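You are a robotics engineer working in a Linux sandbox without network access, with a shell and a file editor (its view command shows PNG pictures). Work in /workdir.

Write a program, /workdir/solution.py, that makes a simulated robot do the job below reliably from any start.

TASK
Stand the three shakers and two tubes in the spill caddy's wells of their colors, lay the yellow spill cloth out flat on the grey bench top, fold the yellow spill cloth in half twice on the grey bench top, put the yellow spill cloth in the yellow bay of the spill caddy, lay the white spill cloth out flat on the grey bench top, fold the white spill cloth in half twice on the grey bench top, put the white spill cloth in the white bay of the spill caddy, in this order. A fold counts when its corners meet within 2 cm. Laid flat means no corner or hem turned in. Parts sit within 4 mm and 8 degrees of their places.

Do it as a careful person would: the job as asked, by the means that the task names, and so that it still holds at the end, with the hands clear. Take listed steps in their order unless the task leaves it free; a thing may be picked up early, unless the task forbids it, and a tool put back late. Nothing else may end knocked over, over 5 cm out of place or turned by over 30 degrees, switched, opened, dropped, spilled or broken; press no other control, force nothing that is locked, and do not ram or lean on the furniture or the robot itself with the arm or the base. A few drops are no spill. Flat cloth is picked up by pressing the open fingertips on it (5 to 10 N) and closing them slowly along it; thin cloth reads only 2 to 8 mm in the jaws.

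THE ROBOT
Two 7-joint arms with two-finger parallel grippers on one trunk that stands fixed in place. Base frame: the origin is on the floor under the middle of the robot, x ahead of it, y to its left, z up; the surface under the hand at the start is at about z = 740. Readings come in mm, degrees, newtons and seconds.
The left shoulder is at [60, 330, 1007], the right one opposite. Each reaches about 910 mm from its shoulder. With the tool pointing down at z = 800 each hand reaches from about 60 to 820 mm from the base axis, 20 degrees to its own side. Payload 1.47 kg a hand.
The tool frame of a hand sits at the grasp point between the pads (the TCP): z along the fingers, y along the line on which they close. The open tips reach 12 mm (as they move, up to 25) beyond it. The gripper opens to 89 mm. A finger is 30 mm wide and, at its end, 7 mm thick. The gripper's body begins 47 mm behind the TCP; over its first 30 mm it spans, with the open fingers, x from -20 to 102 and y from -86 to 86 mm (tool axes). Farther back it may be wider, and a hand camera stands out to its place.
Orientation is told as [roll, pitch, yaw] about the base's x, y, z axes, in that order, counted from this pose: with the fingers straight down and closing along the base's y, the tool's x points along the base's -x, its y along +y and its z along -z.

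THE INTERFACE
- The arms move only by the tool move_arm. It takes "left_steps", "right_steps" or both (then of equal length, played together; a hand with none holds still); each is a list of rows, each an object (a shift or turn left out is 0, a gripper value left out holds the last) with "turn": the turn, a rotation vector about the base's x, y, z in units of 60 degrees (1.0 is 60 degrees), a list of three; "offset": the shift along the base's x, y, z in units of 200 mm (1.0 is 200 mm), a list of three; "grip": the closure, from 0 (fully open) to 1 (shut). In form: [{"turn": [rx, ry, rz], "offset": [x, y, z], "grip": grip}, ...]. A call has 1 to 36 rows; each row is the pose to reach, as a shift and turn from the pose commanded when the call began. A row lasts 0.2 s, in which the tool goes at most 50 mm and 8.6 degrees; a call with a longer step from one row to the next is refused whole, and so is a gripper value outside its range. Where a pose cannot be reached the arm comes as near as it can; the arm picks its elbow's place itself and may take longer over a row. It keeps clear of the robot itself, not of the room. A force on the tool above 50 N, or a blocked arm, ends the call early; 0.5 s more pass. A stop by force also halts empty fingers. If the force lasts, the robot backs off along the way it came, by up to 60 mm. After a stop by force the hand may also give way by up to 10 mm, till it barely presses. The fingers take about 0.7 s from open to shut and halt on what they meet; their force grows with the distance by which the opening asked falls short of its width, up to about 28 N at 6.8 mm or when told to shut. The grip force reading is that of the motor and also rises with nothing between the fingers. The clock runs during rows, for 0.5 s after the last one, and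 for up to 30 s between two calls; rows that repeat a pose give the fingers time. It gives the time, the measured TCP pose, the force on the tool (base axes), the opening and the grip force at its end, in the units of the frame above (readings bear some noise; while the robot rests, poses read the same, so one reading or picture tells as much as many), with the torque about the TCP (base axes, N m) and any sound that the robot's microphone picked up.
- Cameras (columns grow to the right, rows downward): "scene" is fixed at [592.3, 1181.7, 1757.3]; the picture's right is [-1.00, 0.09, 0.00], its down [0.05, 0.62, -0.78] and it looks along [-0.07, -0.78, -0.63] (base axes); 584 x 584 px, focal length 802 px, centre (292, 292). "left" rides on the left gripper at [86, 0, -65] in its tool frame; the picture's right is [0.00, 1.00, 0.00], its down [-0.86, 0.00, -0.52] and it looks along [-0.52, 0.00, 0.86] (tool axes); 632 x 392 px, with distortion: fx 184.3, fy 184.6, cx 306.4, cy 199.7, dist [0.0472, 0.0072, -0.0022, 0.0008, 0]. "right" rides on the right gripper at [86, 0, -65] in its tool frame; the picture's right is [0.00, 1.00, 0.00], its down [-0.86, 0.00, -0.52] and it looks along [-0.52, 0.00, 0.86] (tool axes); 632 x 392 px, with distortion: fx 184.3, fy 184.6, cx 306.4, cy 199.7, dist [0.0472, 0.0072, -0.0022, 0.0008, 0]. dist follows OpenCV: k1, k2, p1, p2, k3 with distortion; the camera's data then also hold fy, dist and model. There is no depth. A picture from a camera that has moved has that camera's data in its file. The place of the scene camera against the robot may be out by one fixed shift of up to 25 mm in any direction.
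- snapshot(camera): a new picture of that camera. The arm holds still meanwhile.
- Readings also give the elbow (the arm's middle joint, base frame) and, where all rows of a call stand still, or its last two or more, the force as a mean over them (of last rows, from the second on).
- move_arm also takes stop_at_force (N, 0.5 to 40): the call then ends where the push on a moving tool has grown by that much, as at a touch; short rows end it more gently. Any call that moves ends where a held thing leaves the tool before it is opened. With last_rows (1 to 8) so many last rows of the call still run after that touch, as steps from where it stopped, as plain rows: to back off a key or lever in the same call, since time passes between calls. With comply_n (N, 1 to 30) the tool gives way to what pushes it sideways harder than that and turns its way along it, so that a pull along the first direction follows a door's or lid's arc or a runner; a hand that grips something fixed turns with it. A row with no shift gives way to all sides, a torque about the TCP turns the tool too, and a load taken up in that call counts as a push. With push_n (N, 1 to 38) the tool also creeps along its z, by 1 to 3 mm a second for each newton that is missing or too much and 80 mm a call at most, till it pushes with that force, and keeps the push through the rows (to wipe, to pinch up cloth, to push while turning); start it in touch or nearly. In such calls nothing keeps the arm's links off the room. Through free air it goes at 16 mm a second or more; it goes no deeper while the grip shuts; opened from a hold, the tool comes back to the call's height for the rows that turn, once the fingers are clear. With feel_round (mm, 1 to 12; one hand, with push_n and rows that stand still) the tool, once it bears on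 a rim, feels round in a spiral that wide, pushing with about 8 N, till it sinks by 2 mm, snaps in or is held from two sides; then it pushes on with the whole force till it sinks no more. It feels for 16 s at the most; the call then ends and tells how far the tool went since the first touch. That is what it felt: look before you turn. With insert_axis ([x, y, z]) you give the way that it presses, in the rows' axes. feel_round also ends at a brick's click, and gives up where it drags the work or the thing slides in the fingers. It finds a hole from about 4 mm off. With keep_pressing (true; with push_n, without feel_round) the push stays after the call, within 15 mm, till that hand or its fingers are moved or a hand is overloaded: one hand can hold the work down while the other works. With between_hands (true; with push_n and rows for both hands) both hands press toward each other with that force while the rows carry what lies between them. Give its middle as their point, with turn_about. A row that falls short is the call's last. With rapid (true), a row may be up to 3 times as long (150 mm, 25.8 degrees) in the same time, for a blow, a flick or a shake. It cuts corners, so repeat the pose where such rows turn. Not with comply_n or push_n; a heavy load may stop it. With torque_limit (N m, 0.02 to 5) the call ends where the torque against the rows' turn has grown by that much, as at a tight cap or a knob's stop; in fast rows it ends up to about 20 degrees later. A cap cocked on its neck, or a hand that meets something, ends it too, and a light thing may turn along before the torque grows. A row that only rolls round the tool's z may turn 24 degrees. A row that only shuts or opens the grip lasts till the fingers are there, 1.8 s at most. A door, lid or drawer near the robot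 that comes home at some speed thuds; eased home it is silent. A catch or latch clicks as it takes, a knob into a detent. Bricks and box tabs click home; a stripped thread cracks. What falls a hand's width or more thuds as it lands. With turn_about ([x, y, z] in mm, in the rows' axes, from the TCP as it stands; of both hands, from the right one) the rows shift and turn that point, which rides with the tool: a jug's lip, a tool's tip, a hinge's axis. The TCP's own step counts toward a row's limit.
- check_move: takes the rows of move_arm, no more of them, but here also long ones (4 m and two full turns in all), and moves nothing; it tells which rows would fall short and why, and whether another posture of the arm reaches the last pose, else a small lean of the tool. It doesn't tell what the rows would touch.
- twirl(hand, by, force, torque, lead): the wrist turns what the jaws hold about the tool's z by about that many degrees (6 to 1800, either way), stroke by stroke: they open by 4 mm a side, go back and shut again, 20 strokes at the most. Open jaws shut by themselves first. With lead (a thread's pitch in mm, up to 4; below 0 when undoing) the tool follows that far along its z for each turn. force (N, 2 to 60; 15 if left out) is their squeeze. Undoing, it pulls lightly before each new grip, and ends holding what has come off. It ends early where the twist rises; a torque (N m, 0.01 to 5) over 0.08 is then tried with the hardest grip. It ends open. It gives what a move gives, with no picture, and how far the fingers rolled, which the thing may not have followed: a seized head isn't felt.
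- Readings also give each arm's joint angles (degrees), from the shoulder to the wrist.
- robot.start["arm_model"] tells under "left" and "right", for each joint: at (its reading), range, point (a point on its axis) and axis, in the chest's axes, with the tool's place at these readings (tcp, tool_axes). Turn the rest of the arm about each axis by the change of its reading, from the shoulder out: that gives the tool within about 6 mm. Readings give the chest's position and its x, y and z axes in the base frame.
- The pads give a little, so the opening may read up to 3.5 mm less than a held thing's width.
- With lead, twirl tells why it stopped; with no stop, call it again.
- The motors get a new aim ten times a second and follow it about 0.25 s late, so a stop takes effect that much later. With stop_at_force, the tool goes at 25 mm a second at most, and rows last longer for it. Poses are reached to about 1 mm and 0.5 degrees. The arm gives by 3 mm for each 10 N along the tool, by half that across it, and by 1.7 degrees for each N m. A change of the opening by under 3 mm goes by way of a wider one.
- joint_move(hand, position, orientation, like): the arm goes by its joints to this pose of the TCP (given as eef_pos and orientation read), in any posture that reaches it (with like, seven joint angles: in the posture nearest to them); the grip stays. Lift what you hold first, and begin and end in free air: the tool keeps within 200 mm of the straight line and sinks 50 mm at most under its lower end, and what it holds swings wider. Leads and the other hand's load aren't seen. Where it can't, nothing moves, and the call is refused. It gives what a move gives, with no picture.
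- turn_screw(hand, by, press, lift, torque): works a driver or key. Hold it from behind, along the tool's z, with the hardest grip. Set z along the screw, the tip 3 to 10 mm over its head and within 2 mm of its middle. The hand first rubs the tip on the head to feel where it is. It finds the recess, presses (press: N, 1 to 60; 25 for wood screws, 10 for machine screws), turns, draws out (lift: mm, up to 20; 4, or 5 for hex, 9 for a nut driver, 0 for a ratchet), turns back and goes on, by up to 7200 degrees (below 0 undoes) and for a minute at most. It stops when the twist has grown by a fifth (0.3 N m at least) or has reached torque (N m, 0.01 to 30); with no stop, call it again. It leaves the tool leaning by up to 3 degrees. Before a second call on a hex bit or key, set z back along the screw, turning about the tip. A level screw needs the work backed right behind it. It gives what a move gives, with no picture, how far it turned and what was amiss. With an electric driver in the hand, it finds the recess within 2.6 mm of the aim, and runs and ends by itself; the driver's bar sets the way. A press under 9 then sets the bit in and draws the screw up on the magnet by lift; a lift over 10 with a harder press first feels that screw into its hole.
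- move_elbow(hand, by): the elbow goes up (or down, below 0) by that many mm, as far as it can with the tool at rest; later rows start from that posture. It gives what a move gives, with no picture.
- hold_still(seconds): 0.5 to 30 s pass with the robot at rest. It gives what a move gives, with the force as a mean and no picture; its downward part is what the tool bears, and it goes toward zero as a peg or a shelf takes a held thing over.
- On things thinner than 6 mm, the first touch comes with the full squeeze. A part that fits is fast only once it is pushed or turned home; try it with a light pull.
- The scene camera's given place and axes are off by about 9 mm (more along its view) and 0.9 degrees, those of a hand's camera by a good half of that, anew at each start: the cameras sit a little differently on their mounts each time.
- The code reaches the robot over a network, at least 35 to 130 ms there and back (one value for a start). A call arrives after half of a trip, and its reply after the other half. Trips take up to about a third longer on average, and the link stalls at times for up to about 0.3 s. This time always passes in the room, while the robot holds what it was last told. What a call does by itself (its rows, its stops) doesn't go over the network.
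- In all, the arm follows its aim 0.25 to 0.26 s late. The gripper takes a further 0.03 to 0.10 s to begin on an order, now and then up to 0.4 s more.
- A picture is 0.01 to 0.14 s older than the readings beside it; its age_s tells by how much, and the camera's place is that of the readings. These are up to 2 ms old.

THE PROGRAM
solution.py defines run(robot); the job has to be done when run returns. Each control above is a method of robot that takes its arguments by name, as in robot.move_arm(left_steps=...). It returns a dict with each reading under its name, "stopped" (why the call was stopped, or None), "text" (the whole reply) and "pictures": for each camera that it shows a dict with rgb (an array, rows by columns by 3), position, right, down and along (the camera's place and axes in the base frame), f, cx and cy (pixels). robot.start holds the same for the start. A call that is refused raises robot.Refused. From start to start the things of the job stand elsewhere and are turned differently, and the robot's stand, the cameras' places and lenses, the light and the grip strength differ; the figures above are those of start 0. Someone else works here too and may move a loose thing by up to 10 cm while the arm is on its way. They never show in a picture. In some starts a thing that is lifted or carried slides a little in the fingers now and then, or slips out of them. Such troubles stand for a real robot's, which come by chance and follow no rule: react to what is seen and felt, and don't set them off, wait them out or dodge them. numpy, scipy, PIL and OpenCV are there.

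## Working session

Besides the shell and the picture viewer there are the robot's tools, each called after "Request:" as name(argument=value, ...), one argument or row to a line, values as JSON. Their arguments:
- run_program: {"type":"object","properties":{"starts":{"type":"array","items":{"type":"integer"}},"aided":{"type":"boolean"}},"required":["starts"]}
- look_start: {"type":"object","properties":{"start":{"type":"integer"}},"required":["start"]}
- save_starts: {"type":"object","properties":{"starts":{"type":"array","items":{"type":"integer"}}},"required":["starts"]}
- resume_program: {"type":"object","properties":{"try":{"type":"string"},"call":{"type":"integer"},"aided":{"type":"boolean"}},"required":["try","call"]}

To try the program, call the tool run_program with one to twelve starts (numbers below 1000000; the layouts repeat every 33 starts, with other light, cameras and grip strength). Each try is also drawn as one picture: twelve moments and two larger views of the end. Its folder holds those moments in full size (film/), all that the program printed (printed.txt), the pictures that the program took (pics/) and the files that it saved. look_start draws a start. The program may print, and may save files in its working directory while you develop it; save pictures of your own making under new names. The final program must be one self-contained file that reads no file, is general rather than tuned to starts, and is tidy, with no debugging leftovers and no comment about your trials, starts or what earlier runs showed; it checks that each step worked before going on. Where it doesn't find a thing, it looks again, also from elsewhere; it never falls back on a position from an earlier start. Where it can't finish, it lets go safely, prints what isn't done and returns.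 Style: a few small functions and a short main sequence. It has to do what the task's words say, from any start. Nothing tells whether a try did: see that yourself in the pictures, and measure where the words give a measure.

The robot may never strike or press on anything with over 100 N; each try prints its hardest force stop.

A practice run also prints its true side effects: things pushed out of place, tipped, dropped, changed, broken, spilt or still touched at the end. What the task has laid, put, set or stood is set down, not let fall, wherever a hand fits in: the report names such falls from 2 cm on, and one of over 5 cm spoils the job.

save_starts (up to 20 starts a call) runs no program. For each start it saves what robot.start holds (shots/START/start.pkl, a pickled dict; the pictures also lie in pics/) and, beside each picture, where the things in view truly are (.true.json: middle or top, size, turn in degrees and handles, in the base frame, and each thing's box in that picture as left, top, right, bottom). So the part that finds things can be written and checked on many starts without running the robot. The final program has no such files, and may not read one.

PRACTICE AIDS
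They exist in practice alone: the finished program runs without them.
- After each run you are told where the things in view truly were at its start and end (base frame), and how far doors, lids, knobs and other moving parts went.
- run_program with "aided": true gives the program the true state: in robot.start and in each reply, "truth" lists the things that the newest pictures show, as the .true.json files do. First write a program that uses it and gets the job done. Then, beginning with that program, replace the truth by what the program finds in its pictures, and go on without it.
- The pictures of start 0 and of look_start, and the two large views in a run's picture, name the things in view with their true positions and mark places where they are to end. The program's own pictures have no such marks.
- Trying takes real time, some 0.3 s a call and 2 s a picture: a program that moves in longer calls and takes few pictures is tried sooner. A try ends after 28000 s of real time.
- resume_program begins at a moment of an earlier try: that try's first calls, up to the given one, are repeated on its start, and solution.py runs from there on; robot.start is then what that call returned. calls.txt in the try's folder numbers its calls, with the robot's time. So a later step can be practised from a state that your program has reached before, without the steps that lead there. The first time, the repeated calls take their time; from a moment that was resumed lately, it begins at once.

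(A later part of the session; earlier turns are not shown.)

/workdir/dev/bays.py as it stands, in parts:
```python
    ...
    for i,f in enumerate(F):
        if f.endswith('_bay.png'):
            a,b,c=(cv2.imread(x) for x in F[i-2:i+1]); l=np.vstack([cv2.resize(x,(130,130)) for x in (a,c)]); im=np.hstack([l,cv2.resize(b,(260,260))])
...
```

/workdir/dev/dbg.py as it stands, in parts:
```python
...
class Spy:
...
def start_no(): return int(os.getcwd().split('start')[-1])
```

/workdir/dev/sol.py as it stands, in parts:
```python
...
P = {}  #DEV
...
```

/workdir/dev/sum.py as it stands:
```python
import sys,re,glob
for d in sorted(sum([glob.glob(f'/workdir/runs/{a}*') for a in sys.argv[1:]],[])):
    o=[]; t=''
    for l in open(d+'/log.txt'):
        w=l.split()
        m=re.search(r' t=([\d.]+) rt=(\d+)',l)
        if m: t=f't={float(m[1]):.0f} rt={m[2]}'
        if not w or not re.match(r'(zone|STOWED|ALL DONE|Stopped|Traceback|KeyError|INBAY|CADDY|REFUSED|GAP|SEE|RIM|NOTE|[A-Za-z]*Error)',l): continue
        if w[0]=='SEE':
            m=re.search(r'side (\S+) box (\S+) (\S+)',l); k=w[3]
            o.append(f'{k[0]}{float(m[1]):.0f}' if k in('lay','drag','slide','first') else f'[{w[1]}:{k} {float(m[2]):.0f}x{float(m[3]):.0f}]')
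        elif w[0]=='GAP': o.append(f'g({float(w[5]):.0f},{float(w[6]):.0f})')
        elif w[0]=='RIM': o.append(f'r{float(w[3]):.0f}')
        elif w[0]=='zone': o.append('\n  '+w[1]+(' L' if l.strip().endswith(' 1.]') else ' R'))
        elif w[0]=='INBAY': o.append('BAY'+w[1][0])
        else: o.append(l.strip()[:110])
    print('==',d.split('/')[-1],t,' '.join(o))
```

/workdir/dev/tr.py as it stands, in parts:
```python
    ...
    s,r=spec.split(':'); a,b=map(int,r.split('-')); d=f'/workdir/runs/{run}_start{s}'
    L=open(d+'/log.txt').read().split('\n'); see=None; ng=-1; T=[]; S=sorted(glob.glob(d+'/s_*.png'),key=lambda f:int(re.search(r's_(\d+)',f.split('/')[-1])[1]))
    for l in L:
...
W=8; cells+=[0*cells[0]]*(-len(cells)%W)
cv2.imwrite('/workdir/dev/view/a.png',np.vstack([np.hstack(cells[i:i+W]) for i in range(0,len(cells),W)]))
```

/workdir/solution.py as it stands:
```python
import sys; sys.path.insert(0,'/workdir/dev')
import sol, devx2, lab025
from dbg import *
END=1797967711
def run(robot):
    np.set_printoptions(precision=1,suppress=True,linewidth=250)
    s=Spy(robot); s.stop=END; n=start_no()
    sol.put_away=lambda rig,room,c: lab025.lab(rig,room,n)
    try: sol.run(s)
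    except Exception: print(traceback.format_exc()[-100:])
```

```bash
cd /workdir; cat > dev/wrapper.py <<'E'
import sys; sys.path.insert(0,'/workdir/dev')
import sol, devx2
from dbg import *
END=0
def run(robot):
    np.set_printoptions(precision=1,suppress=True,linewidth=250)
    s=Spy(robot); s.stop=END; n=start_no()
    if n%2: sol.P.update(push=6,jaws=66)
    try: sol.run(s)
    except Exception: print(traceback.format_exc()[-100:])
E
sed -i "s/|RIM|NOTE|/|RIM|NOTE|SPIN|EVEN|OFF|bay |/; s/        elif w\[0\]=='INBAY'/        elif w[0]=='bay': o.append(f'<f{w[1]} q{w[5]} sw{w[7]}>')\n        elif w[0]=='SPIN': o.append('SPIN'+w[1])\n&/" dev/sum.py
cp -r dev/parts dev/parts_026; cp dev/wrapper.py solution.py; sed -i "s/^END=.*/END=$(( $(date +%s) + 3600 ))/" solution.py
```

```text
(no output)
```

Request:
run_program(
  starts=[330,364,370,372,373,375,376,383,384,386,389,391],
)

```text
start 330: the program ran to its end; ended at 1045 s after 502 calls; force stops 0; side effects: none; picture: runs/026_start330/film.png
truly, at the start (base frame, mm): spill caddy middle [436.0, -390.0, 756.0], turned 107.0 degrees; orange acid neutralizer shaker middle [503.0, -135.0, 787.0], turned -74.0 degrees; blue base neutralizer shaker middle [532.0, -62.0, 787.0], turned 178.0 degrees; purple absorbent shaker middle [808.0, 47.0, 787.0], turned 160.0 degrees; black waste bag tube middle [732.0, 16.0, 780.0], turned -96.0 degrees; green test strip tube middle [744.0, 136.0, 780.0], turned 138.0 degrees; yellow spill cloth middle [726.0, 347.0, 759.0]; grey bench top top [599.0, -98.0, 740.0], turned -90.0 degrees; yellow bay of the spill caddy top [531.0, -392.0, 744.0], turned 107.0 degrees; white spill cloth middle [512.0, 419.0, 760.0]; white bay of the spill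 caddy top [358.0, -444.0, 744.0], turned 107.0 degrees
truly, at the end (base frame, mm): spill caddy middle [436.0, -390.0, 756.0], turned 107.0 degrees; orange acid neutralizer shaker middle [546.0, -260.0, 791.0], turned -104.0 degrees; blue base neutralizer shaker middle [472.0, -282.0, 791.0], turned 158.0 degrees; purple absorbent shaker middle [397.0, -305.0, 791.0], turned 152.0 degrees; black waste bag tube middle [330.0, -326.0, 784.0], turned -80.0 degrees; green test strip tube middle [269.0, -345.0, 784.0], turned -169.0 degrees; yellow spill cloth middle [526.0, -402.0, 756.0]; grey bench top top [599.0, -98.0, 740.0], turned -90.0 degrees; yellow bay of the spill caddy top [530.0, -392.0, 744.0], turned 107.0 degrees; white spill cloth middle [368.0, -456.0, 756.0]; white bay of the spill caddy top [358.0, -445.0, 744.0], turned 107.0 degrees; folded teal scrub top middle [429.0, 688.0, 769.0], turned -89.0 degrees; folded teal scrub top middle [436.0, 691.0, 749.0], turned -91.0 degrees

start 364: the program ran to its end; ended at 712 s after 354 calls; force stops 0; side effects: none; picture: runs/026_start364/film.png
truly, at the start (base frame, mm): spill caddy middle [486.0, -545.0, 756.0], turned 67.0 degrees; orange acid neutralizer shaker middle [589.0, -301.0, 787.0], turned -82.0 degrees; blue base neutralizer shaker middle [687.0, -77.0, 787.0], turned -118.0 degrees; purple absorbent shaker middle [494.0, -252.0, 787.0], turned 179.0 degrees; black waste bag tube middle [407.0, -109.0, 780.0], turned -158.0 degrees; green test strip tube middle [774.0, -21.0, 780.0], turned -148.0 degrees; yellow spill cloth middle [726.0, 147.0, 759.0]; grey bench top top [599.0, -298.0, 740.0], turned -90.0 degrees; yellow bay of the spill caddy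 top [558.0, -607.0, 744.0], turned 67.0 degrees; white spill cloth middle [576.0, 238.0, 758.0]; white bay of the spill caddy top [392.0, -538.0, 744.0], turned 67.0 degrees
truly, at the end (base frame, mm): spill caddy middle [484.0, -543.0, 756.0], turned 68.0 degrees; orange acid neutralizer shaker middle [652.0, -512.0, 791.0], turned -102.0 degrees; blue base neutralizer shaker middle [580.0, -484.0, 791.0], turned -157.0 degrees; purple absorbent shaker middle [507.0, -453.0, 791.0], turned 153.0 degrees; black waste bag tube middle [444.0, -427.0, 784.0], turned 155.0 degrees; green test strip tube middle [383.0, -403.0, 784.0], turned 130.0 degrees; yellow spill cloth middle [547.0, -609.0, 756.0]; grey bench top top [599.0, -298.0, 740.0], turned -90.0 degrees; yellow bay of the spill caddy top [556.0, -605.0, 744.0], turned 68.0 degrees; white spill cloth middle [378.0, -543.0, 756.0]; white bay of the spill caddy top [389.0, -537.0, 744.0], turned 68.0 degrees; folded teal scrub top middle [429.0, 488.0, 769.0], turned -89.0 degrees; folded teal scrub top middle [436.0, 491.0, 749.0], turned -91.0 degrees

start 370: the program ran to its end; ended at 2442 s after 1055 calls; force stops 0; side effects: none; picture: runs/026_start370/film.png
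truly, at the start (base frame, mm): spill caddy middle [504.0, -447.0, 756.0], turned 91.0 degrees; orange acid neutralizer shaker middle [457.0, -47.0, 787.0], turned 28.0 degrees; blue base neutralizer shaker middle [611.0, -55.0, 787.0], turned 123.0 degrees; purple absorbent shaker middle [712.0, -29.0, 787.0], turned 88.0 degrees; black waste bag tube middle [628.0, -262.0, 780.0], turned -69.0 degrees; green test strip tube middle [623.0, -181.0, 780.0], turned 87.0 degrees; yellow spill cloth middle [775.0, 297.0, 759.0]; grey bench top top [649.0, -148.0, 740.0], turned -90.0 degrees; yellow bay of the spill caddy top [594.0, -476.0, 744.0], turned 91.0 degrees; white spill cloth middle [572.0, 371.0, 759.0]; white bay of the spill caddy top [414.0, -478.0, 744.0], turned 91.0 degrees
truly, at the end (base frame, mm): spill caddy middle [503.0, -447.0, 756.0], turned 91.0 degrees; orange acid neutralizer shaker middle [645.0, -353.0, 791.0], turned -40.0 degrees; blue base neutralizer shaker middle [567.0, -354.0, 791.0], turned 94.0 degrees; purple absorbent shaker middle [489.0, -355.0, 791.0], turned 60.0 degrees; black waste bag tube middle [420.0, -355.0, 784.0], turned -139.0 degrees; green test strip tube middle [356.0, -356.0, 784.0], turned -16.0 degrees; yellow spill cloth middle [582.0, -483.0, 756.0]; grey bench top top [649.0, -148.0, 740.0], turned -90.0 degrees; yellow bay of the spill caddy top [594.0, -476.0, 744.0], turned 91.0 degrees; white spill cloth middle [408.0, -486.0, 757.0]; white bay of the spill caddy top [414.0, -478.0, 744.0], turned 91.0 degrees; folded teal scrub top middle [478.0, 638.0, 769.0], turned -89.0 degrees; folded teal scrub top middle [485.0, 641.0, 749.0], turned -91.0 degrees

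start 372: the program ran to its end; ended at 1119 s after 511 calls; force stops 0; side effects: none; picture: runs/026_start372/film.png
truly, at the start (base frame, mm): spill caddy middle [444.0, -239.0, 756.0], turned -20.0 degrees; orange acid neutralizer shaker middle [726.0, -111.0, 787.0], turned -172.0 degrees; blue base neutralizer shaker middle [814.0, -157.0, 787.0], turned 173.0 degrees; purple absorbent shaker middle [701.0, 121.0, 787.0], turned -4.0 degrees; black waste bag tube middle [581.0, 146.0, 780.0], turned -168.0 degrees; green test strip tube middle [670.0, 14.0, 780.0], turned 179.0 degrees; yellow spill cloth middle [726.0, 248.0, 759.0]; grey bench top top [599.0, -198.0, 740.0], turned -90.0 degrees; yellow bay of the spill caddy top [385.0, -312.0, 744.0], turned -20.0 degrees; white spill cloth middle [576.0, 338.0, 758.0]; white bay of the spill caddy top [448.0, -144.0, 744.0], turned -20.0 degrees
truly, at the end (base frame, mm): spill caddy middle [446.0, -239.0, 756.0], turned -21.0 degrees; orange acid neutralizer shaker middle [480.0, -406.0, 791.0], turned 160.0 degrees; blue base neutralizer shaker middle [508.0, -332.0, 791.0], turned 69.0 degrees; purple absorbent shaker middle [536.0, -259.0, 791.0], turned -140.0 degrees; black waste bag tube middle [560.0, -195.0, 784.0], turned 164.0 degrees; green test strip tube middle [583.0, -135.0, 784.0], turned 169.0 degrees; yellow spill cloth middle [382.0, -298.0, 756.0]; grey bench top top [599.0, -198.0, 740.0], turned -90.0 degrees; yellow bay of the spill caddy top [385.0, -312.0, 744.0], turned -21.0 degrees; white spill cloth middle [447.0, -130.0, 756.0]; white bay of the spill caddy top [450.0, -144.0, 744.0], turned -21.0 degrees; folded teal scrub top middle [428.0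, 588.0, 769.0], turned -89.0 degrees; folded teal scrub top middle [435.0, 591.0, 749.0], turned -91.0 degrees

start 373: the program ran to its end; ended at 1546 s after 716 calls; force stops 0; side effects: none; picture: runs/026_start373/film.png
truly, at the start (base frame, mm): spill caddy middle [609.0, -367.0, 756.0], turned -80.0 degrees; orange acid neutralizer shaker middle [620.0, 140.0, 787.0], turned 42.0 degrees; blue base neutralizer shaker middle [602.0, -58.0, 787.0], turned -74.0 degrees; purple absorbent shaker middle [814.0, 29.0, 787.0], turned -114.0 degrees; black waste bag tube middle [533.0, -77.0, 780.0], turned -163.0 degrees; green test strip tube middle [465.0, -130.0, 780.0], turned -110.0 degrees; yellow spill cloth middle [725.0, 247.0, 759.0]; grey bench top top [599.0, -198.0, 740.0], turned -90.0 degrees; yellow bay of the spill caddy top [515.0, -353.0, 744.0], turned -80.0 degrees; white spill cloth middle [576.0, 338.0, 758.0]; white bay of the spill caddy top [693.0, -321.0, 744.0], turned -80.0 degrees
truly, at the end (base frame, mm): spill caddy middle [610.0, -367.0, 756.0], turned -80.0 degrees; orange acid neutralizer shaker middle [485.0, -482.0, 791.0], turned -16.0 degrees; blue base neutralizer shaker middle [560.0, -469.0, 791.0], turned -115.0 degrees; purple absorbent shaker middle [638.0, -454.0, 791.0], turned -152.0 degrees; black waste bag tube middle [706.0, -443.0, 784.0], turned -163.0 degrees; green test strip tube middle [769.0, -431.0, 784.0], turned -129.0 degrees; yellow spill cloth middle [512.0, -351.0, 758.0]; grey bench top top [599.0, -198.0, 740.0], turned -90.0 degrees; yellow bay of the spill caddy top [516.0, -353.0, 744.0], turned -80.0 degrees; white spill cloth middle [698.0, -320.0,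 756.0]; white bay of the spill caddy top [693.0, -321.0, 744.0], turned -80.0 degrees; folded teal scrub top middle [428.0, 588.0, 769.0], turned -89.0 degrees; folded teal scrub top middle [435.0, 591.0, 749.0], turned -91.0 degrees

start 375: the program ran to its end; ended at 1477 s after 653 calls; force stops 0; side effects: none; picture: runs/026_start375/film.png
truly, at the start (base frame, mm): spill caddy middle [491.0, -574.0, 756.0], turned 123.0 degrees; orange acid neutralizer shaker middle [709.0, -31.0, 787.0], turned -109.0 degrees; blue base neutralizer shaker middle [505.0, -119.0, 787.0], turned 57.0 degrees; purple absorbent shaker middle [685.0, -194.0, 787.0], turned 55.0 degrees; black waste bag tube middle [542.0, -319.0, 780.0], turned 15.0 degrees; green test strip tube middle [691.0, -104.0, 780.0], turned 75.0 degrees; yellow spill cloth middle [726.0, 197.0, 759.0]; grey bench top top [599.0, -248.0, 740.0], turned -90.0 degrees; yellow bay of the spill caddy top [583.0, -551.0, 744.0], turned 123.0 degrees; white spill cloth middle [529.0, 247.0, 758.0]; white bay of the spill caddy top [432.0, -648.0, 744.0], turned 123.0 degrees
truly, at the end (base frame, mm): spill caddy middle [490.0, -574.0, 756.0], turned 123.0 degrees; orange acid neutralizer shaker middle [561.0, -420.0, 791.0], turned -115.0 degrees; blue base neutralizer shaker middle [495.0, -461.0, 791.0], turned 14.0 degrees; purple absorbent shaker middle [429.0, -503.0, 791.0], turned 17.0 degrees; black waste bag tube middle [370.0, -541.0, 784.0], turned -22.0 degrees; green test strip tube middle [317.0, -576.0, 784.0], turned 162.0 degrees; yellow spill cloth middle [580.0, -563.0, 756.0]; grey bench top top [599.0, -248.0, 740.0], turned -90.0 degrees; yellow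 bay of the spill caddy top [582.0, -551.0, 744.0], turned 123.0 degrees; white spill cloth middle [437.0, -653.0, 756.0]; white bay of the spill caddy top [430.0, -648.0, 744.0], turned 123.0 degrees; folded teal scrub top middle [428.0, 538.0, 769.0], turned -89.0 degrees; folded teal scrub top middle [435.0, 541.0, 749.0], turned -91.0 degrees

start 376: the program ran to its end; ended at 1044 s after 490 calls; force stops 0; side effects: none; picture: runs/026_start376/film.png
truly, at the start (base frame, mm): spill caddy middle [470.0, -356.0, 756.0], turned 113.0 degrees; orange acid neutralizer shaker middle [502.0, 86.0, 787.0], turned -63.0 degrees; blue base neutralizer shaker middle [815.0, -34.0, 787.0], turned -26.0 degrees; purple absorbent shaker middle [529.0, -29.0, 787.0], turned -75.0 degrees; black waste bag tube middle [722.0, -66.0, 780.0], turned -99.0 degrees; green test strip tube middle [446.0, -139.0, 780.0], turned -15.0 degrees; yellow spill cloth middle [726.0, 347.0, 759.0]; grey bench top top [599.0, -98.0, 740.0], turned -90.0 degrees; yellow bay of the spill caddy top [564.0, -349.0, 744.0], turned 113.0 degrees; white spill cloth middle [527.0, 409.0, 758.0]; white bay of the spill caddy top [398.0, -418.0, 744.0], turned 113.0 degrees
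truly, at the end (base frame, mm): spill caddy middle [468.0, -354.0, 756.0], turned 112.0 degrees; orange acid neutralizer shaker middle [567.0, -216.0, 791.0], turned -92.0 degrees; blue base neutralizer shaker middle [495.0, -243.0, 791.0], turned -35.0 degrees; purple absorbent shaker middle [423.0, -273.0, 791.0], turned -114.0 degrees; black waste bag tube middle [358.0, -300.0, 784.0], turned -55.0 degrees; green test strip tube middle [299.0, -323.0, 784.0], turned 5.0 degrees; yellow spill cloth middle [556.0, -355.0, 756.0]; grey bench top top [599.0, -98.0, 740.0], turned -90.0 degrees; yellow bay of the spill caddy top [563.0, -349.0, 744.0], turned 112.0 degrees; white spill cloth middle [394.0, -423.0, 756.0]; white bay of the spill caddy top [396.0, -416.0, 744.0], turned 112.0 degrees; folded teal scrub top middle [429.0, 688.0, 769.0], turned -89.0 degrees; folded teal scrub top middle [436.0, 691.0, 749.0], turned -91.0 degrees

start 383: the program ran to its end; ended at 920 s after 440 calls; force stops 0; side effects: none; picture: runs/026_start383/film.png
truly, at the start (base frame, mm): spill caddy middle [572.0, -628.0, 756.0], turned 105.0 degrees; orange acid neutralizer shaker middle [430.0, -75.0, 787.0], turned -29.0 degrees; blue base neutralizer shaker middle [591.0, -274.0, 787.0], turned -129.0 degrees; purple absorbent shaker middle [390.0, -252.0, 787.0], turned -24.0 degrees; black waste bag tube middle [723.0, -395.0, 780.0], turned -100.0 degrees; green test strip tube middle [517.0, -346.0, 780.0], turned 148.0 degrees; yellow spill cloth middle [726.0, 147.0, 759.0]; grey bench top top [599.0, -298.0, 740.0], turned -90.0 degrees; yellow bay of the spill caddy top [666.0, -634.0, 744.0], turned 105.0 degrees; white spill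 cloth middle [576.0, 238.0, 758.0]; white bay of the spill caddy top [492.0, -680.0, 744.0], turned 105.0 degrees
truly, at the end (base frame, mm): spill caddy middle [569.0, -627.0, 756.0], turned 105.0 degrees; orange acid neutralizer shaker middle [685.0, -502.0, 791.0], turned -79.0 degrees; blue base neutralizer shaker middle [609.0, -521.0, 791.0], turned -139.0 degrees; purple absorbent shaker middle [534.0, -540.0, 791.0], turned -61.0 degrees; black waste bag tube middle [466.0, -559.0, 784.0], turned -138.0 degrees; green test strip tube middle [404.0, -575.0, 784.0], turned -156.0 degrees; yellow spill cloth middle [673.0, -619.0, 756.0]; grey bench top top [599.0, -298.0, 740.0], turned -90.0 degrees; yellow bay of the spill caddy top [664.0, -633.0, 744.0], turned 105.0 degrees; white spill cloth middle [498.0, -690.0, 756.0]; white bay of the spill caddy top [490.0, -679.0, 744.0], turned 105.0 degrees; folded teal scrub top middle [428.0, 488.0, 769.0], turned -89.0 degrees; folded teal scrub top middle [435.0, 491.0, 749.0], turned -91.0 degrees

start 384: the program ran to its end; ended at 1010 s after 484 calls; force stops 0; side effects: none; picture: runs/026_start384/film.png
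truly, at the start (base frame, mm): spill caddy middle [584.0, -456.0, 756.0], turned -174.0 degrees; orange acid neutralizer shaker middle [733.0, -159.0, 787.0], turned -134.0 degrees; blue base neutralizer shaker middle [591.0, -75.0, 787.0], turned 89.0 degrees; purple absorbent shaker middle [651.0, 98.0, 787.0], turned -177.0 degrees; black waste bag tube middle [671.0, 13.0, 780.0], turned 128.0 degrees; green test strip tube middle [665.0, -108.0, 780.0], turned 48.0 degrees; yellow spill cloth middle [775.0, 297.0, 759.0]; grey bench top top [649.0, -148.0, 740.0], turned -90.0 degrees; yellow bay of the spill caddy top [605.0, -364.0, 744.0], turned -174.0 degrees; white spill cloth middle [626.0, 388.0, 758.0]; white bay of the spill caddy top [623.0, -543.0, 744.0], turned -174.0 degrees
truly, at the end (base frame, mm): spill caddy middle [583.0, -456.0, 756.0], turned -175.0 degrees; orange acid neutralizer shaker middle [478.0, -320.0, 791.0], turned 153.0 degrees; blue base neutralizer shaker middle [485.0, -398.0, 791.0], turned 69.0 degrees; purple absorbent shaker middle [492.0, -476.0, 791.0], turned 85.0 degrees; black waste bag tube middle [499.0, -545.0, 784.0], turned 27.0 degrees; green test strip tube middle [504.0, -609.0, 784.0], turned -64.0 degrees; yellow spill cloth middle [595.0, -356.0, 756.0]; grey bench top top [649.0, -148.0, 740.0], turned -90.0 degrees; yellow bay of the spill caddy top [605.0, -364.0, 744.0], turned -175.0 degrees; white spill cloth middle [628.0, -548.0, 757.0]; white bay of the spill caddy top [621.0, -543.0, 744.0], turned -175.0 degrees; folded teal scrub top middle [478.0, 638.0, 769.0], turned -89.0 degrees; folded teal scrub top middle [485.0, 641.0, 749.0], turned -91.0 degrees

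start 386: the program ran to its end; ended at 717 s after 348 calls; force stops 0; side effects: none; picture: runs/026_start386/film.png
truly, at the start (base frame, mm): spill caddy middle [640.0, -447.0, 756.0], turned 90.0 degrees; orange acid neutralizer shaker middle [615.0, 159.0, 787.0], turned 101.0 degrees; blue base neutralizer shaker middle [535.0, -240.0, 787.0], turned -167.0 degrees; purple absorbent shaker middle [702.0, -87.0, 787.0], turned -49.0 degrees; black waste bag tube middle [603.0, -167.0, 780.0], turned -113.0 degrees; green test strip tube middle [541.0, -128.0, 780.0], turned 76.0 degrees; yellow spill cloth middle [775.0, 297.0, 759.0]; grey bench top top [649.0, -148.0, 740.0], turned -90.0 degrees; yellow bay of the spill caddy top [730.0, -477.0, 744.0], turned 90.0 degrees; white spill cloth middle [626.0, 388.0, 758.0]; white bay of the spill caddy top [550.0, -477.0, 744.0], turned 90.0 degrees
truly, at the end (base frame, mm): spill caddy middle [639.0, -447.0, 756.0], turned 90.0 degrees; orange acid neutralizer shaker middle [782.0, -355.0, 791.0], turned 58.0 degrees; blue base neutralizer shaker middle [704.0, -355.0, 791.0], turned 166.0 degrees; purple absorbent shaker middle [626.0, -355.0, 791.0], turned -72.0 degrees; black waste bag tube middle [556.0, -356.0, 784.0], turned -73.0 degrees; green test strip tube middle [492.0, -355.0, 784.0], turned 80.0 degrees; yellow spill cloth middle [736.0, -480.0, 756.0]; grey bench top top [649.0, -148.0, 740.0], turned -90.0 degrees; yellow bay of the spill caddy top [729.0, -477.0, 744.0], turned 90.0 degrees; white spill cloth middle [538.0, -482.0, 756.0]; white bay of the spill caddy top [549.0, -477.0, 744.0], turned 90.0 degrees; folded teal scrub top middle [478.0,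 638.0, 769.0], turned -89.0 degrees; folded teal scrub top middle [485.0, 641.0, 749.0], turned -91.0 degrees

start 389: the program ran to its end; ended at 1080 s after 508 calls; force stops 0; side effects: none; picture: runs/026_start389/film.png
truly, at the start (base frame, mm): spill caddy middle [616.0, -309.0, 756.0], turned 70.0 degrees; orange acid neutralizer shaker middle [434.0, -10.0, 787.0], turned 60.0 degrees; blue base neutralizer shaker middle [634.0, 67.0, 787.0], turned -103.0 degrees; purple absorbent shaker middle [607.0, 259.0, 787.0], turned 178.0 degrees; black waste bag tube middle [727.0, 152.0, 780.0], turned 31.0 degrees; green test strip tube middle [705.0, 86.0, 780.0], turned 55.0 degrees; yellow spill cloth middle [775.0, 397.0, 759.0]; grey bench top top [649.0, -48.0, 740.0], turned -90.0 degrees; yellow bay of the spill caddy top [690.0, -368.0, 744.0], turned 70.0 degrees; white spill cloth middle [559.0, 485.0, 759.0]; white bay of the spill caddy top [522.0, -306.0, 744.0], turned 70.0 degrees; folded teal scrub top middle [478.0, 738.0, 769.0], turned -89.0 degrees; folded teal scrub top middle [485.0, 741.0, 749.0], turned -91.0 degrees
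truly, at the end (base frame, mm): spill caddy middle [616.0, -309.0, 756.0], turned 70.0 degrees; orange acid neutralizer shaker middle [783.0, -274.0, 791.0], turned 40.0 degrees; blue base neutralizer shaker middle [710.0, -247.0, 791.0], turned -130.0 degrees; purple absorbent shaker middle [636.0, -219.0, 791.0], turned 127.0 degrees; black waste bag tube middle [571.0, -195.0, 784.0], turned -14.0 degrees; green test strip tube middle [511.0, -173.0, 784.0], turned 27.0 degrees; yellow spill cloth middle [694.0, -383.0, 755.0]; grey bench top top [649.0, -48.0, 740.0], turned -90.0 degrees; white spill cloth middle [521.0, -319.0, 756.0]; white bay of the spill caddy top [521.0, -306.0, 744.0], turned 70.0 degrees; folded teal scrub top middle [478.0, 738.0, 769.0], turned -89.0 degrees; folded teal scrub top middle [485.0, 741.0, 749.0], turned -91.0 degrees

start 391: the program ran to its end; ended at 1581 s after 700 calls; force stops 0; side effects: none; picture: runs/026_start391/film.png
truly, at the start (base frame, mm): spill caddy middle [628.0, -209.0, 756.0], turned 97.0 degrees; orange acid neutralizer shaker middle [481.0, 122.0, 787.0], turned 15.0 degrees; blue base neutralizer shaker middle [580.0, 99.0, 787.0], turned -103.0 degrees; purple absorbent shaker middle [742.0, 66.0, 787.0], turned -162.0 degrees; black waste bag tube middle [592.0, 249.0, 780.0], turned 46.0 degrees; green test strip tube middle [679.0, 137.0, 780.0], turned -180.0 degrees; yellow spill cloth middle [725.0, 347.0, 759.0]; grey bench top top [599.0, -98.0, 740.0], turned -90.0 degrees; yellow bay of the spill caddy top [721.0, -227.0, 744.0], turned 97.0 degrees; white spill cloth middle [576.0, 438.0, 758.0]; white bay of the spill caddy top [543.0, -251.0, 744.0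], turned 97.0 degrees
truly, at the end (base frame, mm): spill caddy middle [628.0, -210.0, 756.0], turned 98.0 degrees; orange acid neutralizer shaker middle [758.0, -99.0, 791.0], turned -14.0 degrees; blue base neutralizer shaker middle [680.0, -110.0, 791.0], turned -107.0 degrees; purple absorbent shaker middle [603.0, -120.0, 791.0], turned -171.0 degrees; black waste bag tube middle [534.0, -130.0, 784.0], turned 18.0 degrees; green test strip tube middle [471.0, -138.0, 784.0], turned -177.0 degrees; yellow spill cloth middle [734.0, -236.0, 756.0]; grey bench top top [599.0, -98.0, 740.0], turned -90.0 degrees; yellow bay of the spill caddy top [721.0, -228.0, 744.0], turned 98.0 degrees; white spill cloth middle [553.0, -260.0, 756.0]; white bay of the spill caddy top [542.0, -251.0, 744.0], turned 98.0 degrees; folded teal scrub top middle [428.0, 688.0, 769.0], turned -89.0 degrees; folded teal scrub top middle [435.0, 691.0, 749.0], turned -91.0 degrees
```

```bash
cd /workdir; python3 dev/sum.py 026 | sed -E 's/ (l|d|s|f)[0-9]{3}/ \1/g; s/( [ldsf])+/ ../g' | cut -c1-700
```

```text
== 026_start330 t=1045 rt=1229 
  yellow R .. [3:fold1 257x129] g(-1,-1) g(-2,7) r8 [4:fold2 136x129] g(9,5) SPIN100 [5:spin 135x128] g(14,3) OFF -2 r11 <f90 q135 ..w11> BAYT g(8,1) STOWED yellow 
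  white R .. [14:fold1 255x131] g(-4,-1) g(0,5) r8 [15:fold2 132x128] g(10,2) SPIN80 [16:spin 130x130] g(18,2) OFF -3 EVEN ..wing 50 r11 [17:even 132x127] g(18,2) OFF -3 EVEN ..wing 100 r12 [18:even 133x130] g(14,-2) OFF -0 r12 <f90 q-135 ..w-27> BAYT g(10,-1) STOWED white ALL DONE
== 026_start364 t=712 rt=875 
  yellow R .. [3:fold1 256x128] g(-1,-1) g(-2,6) r9 [4:fold2 134x130] g(12,2) SPIN60 [5:spin 132x129] g(14,2) OFF -3 r12 <f90 q135 ..w14> BAYT g(14,2) STOWED yellow 
  white R .. [10:fold1 255x130] g(-3,-2) g(-1,4) r8 [11:fold2 130x127] g(9,2) SPIN60 [12:spin 132x129] g(12,4) OFF -3 r12 <f90 q135 ..w10> BAYT g(9,-2) STOWED white ALL DONE
== 026_start370 t=2442 rt=2909 
  yellow R .. [6:fold1 257x128] g(-2,-1) g(-2,6) r8 [7:fold2 135x128] g(11,6) SPIN80 [8:spin 135x128] g(14,5) OFF -2 r12 <f90 q135 ..w16> BAYT g(23,8) 
  yellow R .. [14:fold1 257x131] g(-3,-1) g(-0,9) r8 [15:fold2 136x129] g(23,18) EVEN ..wing -0 r10 [16:even 136x132] g(14,15) OFF -2 EVEN ..wing 0 r10 [17:even 137x133] g(12,12) OFF -1 EVEN ..wing -0 r13 [18:even 139x132] g(11,10) OFF -3 SPIN100 [19:spin 138x133] g(18,10) OFF -3 
  yellow R .. [27:fold1 256x127] g(-2,-2) g(-2,36) [28:fold1 257x127] .. [31:fold1 254x130] g(-2,-1) g(-1,6) r16 [32:fold2 132x128] g(15,2) SPIN60 [33:spin 132x130] g(18,1) OFF -3 r12 <f90 q135 ..w37> BAYT g(17,2) STOWED yellow 
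  white R .. [38:fold1 252x128] g(-3,-1) g(-2,3) r16 [39:fold2 130x128] g(24,5) EVEN ..wing 0 r11 [40:even 132x130] g(18,1) OFF 3 EVEN ..wing 0 r11 [41:even 131x130] g(18,-1) OFF 9 EVEN ..wing 100 r13 [42:even 132x132] g(20,-0) OFF 1 
  white R .. [48:fold1 258x129] g(-4,-1) g(-1,8) r8 [49:fold2 134x128] g(6,6) SPIN80 [50:spin 134x126] g(12,5) OFF -2 r12 <f90 q135 ..w15> BAYT g(5,-0) STOWED white ALL DONE
== 026_start372 t=1119 rt=1430 
  yellow R .. [7:fold1 251x130] g(-1,0) g(-2,2) r8 [8:fold2 134x130] g(13,5) SPIN20 [9:spin 133x129] g(17,5) OFF -1 EVEN ..wing -0 r10 [10:even 136x134] g(11,-1) OFF 4 r11 <f-90 q135 ..w-40> BAYT g(12,-1) STOWED yellow 
  white L .. [18:fold1 256x129] g(-1,-1) g(5,-1) r15 [19:fold2 133x128] g(10,30) EVEN ..wing -100 r11 [20:even 133x129] g(2,23) OFF 1 EVEN ..wing -0 r11 [21:even 139x130] g(-2,20) OFF -6 EVEN ..wing 0 r11 [22:even 142x129] g(-3,17) OFF -3 EVEN ..wing 0 r11 [23:even 141x130] g(-3,15) OFF -4 r11 <f-90 q135 ..w-1> BAYT g(-1,12) STOWED white ALL DONE
== 026_start373 t=1546 rt=1897 
  yellow R .. [4:fold1 256x129] g(-1,-1) g(-1,5) r8 [5:fold2 135x128] g(10,4) r10 <f-90 q-135 ..w14> BAYT g(10,4) STOWED yellow 
  white R .. [10:fold1 255x128] g(-2,-1) g(-2,5) r9 [11:fold2 131x130] g(12,2) SPIN-140 [12:spin 131x129] g(19,2) OFF 1 EVEN ..wing 100 r11 [13:even 134x128] g(6,0) OFF 6 SPIN-100 [14:spin 134x127] g(11,1) OFF 0 r11 <f-90 q135 ..w46> BAYT g(26,4) 
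  white R .. [24:fold1 258x128] g(-2,-1) g(-2,6) r8 [25:fold2 136x128] g(10,1) SPIN-140 [26:spin 136x128] g(12,3) OFF 0 r10 <f-90 q135 ..w61> BAYT g(5,0) STOWED white ALL DONE
== 026_start375 t=1477 rt=1924 
  yellow R .. [3:fold1 255x129] g(-1,-1) g(-2,5) r8 [4:fold2 132x128] g(12,3) SPIN80 [5:spin 131x128] g(15,2) OFF -1 r11 <f90 q135 ..w47> BAYT g(20,5) 
  yellow R .. [12:fold1 254x128] g(-2,-2) g(-2,3) r15 [13:fold2 132x128] g(11,6) SPIN120 [14:spin 131x127] g(17,5) OFF -1 EVEN ..wing 50 r11 [15:even 131x129] g(14,0) OFF 3 r12 <f90 q-135 ..w44> BAYT g(18,4) 
  yellow R .. [18:fold1 256x128] g(-2,-1) g(-1,7) r9 [19:fold2 133x127] g(10,4) SPIN100 [20:spin 132x128] g(14,4) OFF -1 r11 <f90 q135 ..w26> BAYT g(13,1) STOWED yellow 
  white R .. [27:fold1 254x128] g(-2,-0) g(-1,5) r8 [28:fold2 132x127] g(10,2) SPIN-160 [29:spin 132x126] g(12,1) OFF 3 r12 <f90 q-135 ..w11> BAYT g(11,-1) STOWED white ALL DONE
== 026_start376 t=1044 rt=1273 
  yellow R .. [4:fold1 255x129] g(-2,-1) g(-1,7) r9 [5:fold2 132x128] g(14,1) SPIN60 [6:spin 131x129] g(15,2) OFF -1 r12 <f90 q135 ..w55> BAYT g(14,2) STOWED yellow 
  white R .. [19:fold1 254x129] g(-3,-2) g(-0,7) r8 [20:fold2 135x128] g(8,5) SPIN100 [21:spin 134x128] g(13,6) OFF -3 r11 <f90 q135 ..w18> BAYT g(9,-1) STOWED white ALL DONE
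== 026_start383 t=920 rt=1198 NOTE caddy ..een at [ 565.9 -612.1  104.7] [ 569.9 -626.6  104.7] 
  yellow R .. [6:fold1 258x128] g(-3,-1) g(-2,11) r8 [7:fold2 134x128] g(11,4) SPIN-80 [8:spin 133x128] g(11,4) OFF 2 r12 <f-90 q-45 ..w4> BAYT g(11,2) STOWED yellow 
  white R .. [15:fold1 255x129] g(-3,-1) g(-1,5) r8 [16:fold2 133x128] g(11,5) SPIN-160 [17:spin 134x127] g(17,5) OFF -0 EVEN ..wing -0 r11 [18:even 129x128] g(10,-1) OFF 5 r12 <f90 q-135 ..w-3> BAYT g(8,-2) STOWED white ALL DONE
== 026_start384 t=1010 rt=1347 
  yellow R .. [6:fold1 256x130] g(-2,-2) g(-2,6) r9 [7:fold2 134x129] g(17,-0) EVEN ..wing -0 r13 [8:even 134x132] g(16,-1) OFF 6 EVEN ..wing -0 r13 [9:even 135x130] g(17,-2) OFF -5 EVEN ..wing -0 r13 [10:even 135x132] g(13,-2) OFF -4 r13 <f-90 q-45 ..w11> BAYT g(13,-0) STOWED yellow 
  white R .. [15:fold1 255x129] g(-1,2) g(-1,5) r9 [16:fold2 133x128] g(10,4) SPIN160 [17:spin 132x129] g(19,4) OFF -4 EVEN ..wing 50 r12 [18:even 130x128] g(18,-1) OFF 7 EVEN ..wing 100 r12 [19:even 134x130] g(8,-2) OFF 5 SPIN-160 [20:spin 136x130] g(11,-1) OFF 6 r14 <f90 q135 ..w26> BAYT g(9,-0) STOWED white ALL DONE
== 026_start386 t=716 rt=899 
  yellow R .. [4:fold1 256x126] g(-2,-2) g(-2,5) r8 [5:fold2 135x127] g(10,7) SPIN-180 [6:spin 135x129] g(11,8) OFF 4 r11 <f90 q-135 ..w-2> BAYT g(12,7) STOWED yellow 
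  white R .. [11:fold1 256x130] g(-2,-1) g(-2,5) r9 [12:fold2 129x127] g(10,-0) SPIN60 [13:spin 129x128] g(12,2) OFF -2 r12 <f90 q135 ..w32> BAYT g(11,-1) STOWED white ALL DONE
== 026_start389 t=1080 rt=1309 
  yellow R .. [4:fold1 255x130] g(-2,-2) g(-2,4) r8 [5:fold2 133x128] g(11,5) SPIN160 [6:spin 133x128] g(17,4) OFF -3 EVEN ..wing 50 r11 [7:even 134x129] g(10,0) OFF -2 SPIN-40 [8:spin 136x128] g(11,1) OFF -1 r13 <f90 q-135 ..w-0> BAYT g(15,2) STOWED yellow 
  white R .. [14:fold1 270x132] [15:fold1 272x132] .. [21:fold1 252x128] g(-3,-3) g(-2,2) r16 [22:fold2 132x128] g(19,0) EVEN ..wing 100 r11 [23:even 132x129] g(10,-1) OFF -1 r12 <f90 q-135 ..w68> BAYT g(6,-0) STOWED white ALL DONE
== 026_start391 t=1581 rt=2148 
  yellow R .. [3:fold1 256x128] g(-1,-1) g(-2,5) r12 [4:fold2 134x128] g(8,3) SPIN160 [5:spin 133x128] g(14,2) OFF -2 r11 <f90 q-135 ..w31> BAYT g(16,6) 
  yellow R .. [10:fold1 256x130] g(-2,-1) g(-2,3) r15 [11:fold2 133x128] g(33,6) 
  yellow R .. [16:fold1 259x130] g(-2,0) g(-1,11) r9 [17:fold2 136x130] g(13,13) EVEN ..wing 0 r11 [18:even 135x134] g(8,10) OFF 4 SPIN-160 [19:spin 134x134] g(12,8) OFF 3 r11 <f90 q-135 ..w-13> BAYT g(26,23) 
  yellow R .. [24:fold1 254x130] g(-2,-1) g(-1,2) r14 [25:fold2 131x129] g(18,6) EVEN ..wing 0 r11 [26:even 132x130] g(14,-1) OFF 5 SPIN100 [27:spin 132x130] g(17,-2) OFF -2 r12 <f90 q-135 ..w80> BAYT g(16,4) STOWED yellow 
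  white L .. [32:fold1 256x128] g(-1,0) g(4,-1) r13 [33:fold2 134x130] g(0,21) EVEN ..wing -100 r12 [34:even 137x129] g(-2,15) OFF 4 r11 <f-90 q-135 ..w-170> BAYT g(-1,4) STOWED white ALL DONE
```

```bash
cd /workdir; cat > dev/finals.py <<'E'
"""finals.py run : overview + close-up of each accepted stow"""
import sys,glob,re,cv2,numpy as np
cells=[]
for d in sorted(glob.glob(f'/workdir/runs/{sys.argv[1]}_start*')):
    S=sorted(glob.glob(d+'/s_*.png'),key=lambda f:int(re.search(r's_(\d+)',f.split('/')[-1])[1])); B=[i for i,f in enumerate(S) if f.endswith('_bay.png')]; k=-1
    for l in open(d+'/log.txt'):
        if l.startswith('GAP bay'): k+=1
        if l.startswith('STOWED'):
            o=cv2.resize(cv2.imread(S[B[k]-1]),(200,200)); c=cv2.resize(cv2.imread(S[B[k]]),(200,200),interpolation=cv2.INTER_CUBIC)
            cv2.putText(o,d[-3:],(2,12),0,.45,(255,255,255),1); cells.append(np.vstack([o,c]))
W=8; cells+=[0*cells[0]]*(-len(cells)%W)
cv2.imwrite('/workdir/dev/view/a.png',np.vstack([np.hstack(cells[i:i+W]) for i in range(0,len(cells),W)]))
E
python3 dev/finals.py 026
```

```text
(no output)
```

```bash
cd /workdir && ls && ls dev dev/parts && wc -l dev/parts/*.py && cat dev/build.sh
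```

```text
dev
pics
runs
shots
solution.py
start0
dev:
70_cloth_run014.py.txt
__pycache__
a23.py
bays.py
build.sh
cl0.py
dbg.py
devx.py
devx2.py
finals.py
lab016.py
lab017.py
lab019.py
lab020.py
lab021.py
lab023.py
lab025.py
lg.sh
mock.py
mont.py
off.py
packs.py
parts
parts_015
parts_016
parts_019
parts_020
parts_021
parts_022
parts_023
parts_024
parts_025
parts_025pre
parts_026
rig0.py
rows.py
seq.py
sim
sol.py
stowstat.py
strip.py
sum.py
t1.py
t10.py
t11.py
t12.py
t13.py
t14.py
t15.py
t16.py
t17.py
t18.py
t19.py
t2.py
t20.py
t21.py
t22.py
t23.py
t24.py
t25.py
t26.py
t27.py
t28.py
t3.py
t4.py
t5.py
t6.py
t7.py
t8.py
t9.py
tr.py
view
wrapper.py
wrapper25.py

dev/parts:
10_core.py
20_view.py
30_find.py
40_room.py
50_bottles.py
60_outline.py
70_cloth.py
80_fold.py
90_main.py
  229 dev/parts/10_core.py
  159 dev/parts/20_view.py
  191 dev/parts/30_find.py
  170 dev/parts/40_room.py
  258 dev/parts/50_bottles.py
  118 dev/parts/60_outline.py
  290 dev/parts/70_cloth.py
  416 dev/parts/80_fold.py
   43 dev/parts/90_main.py
 1874 total
#!/bin/sh
cd /workdir; cat dev/parts/*.py > dev/sol.py
```

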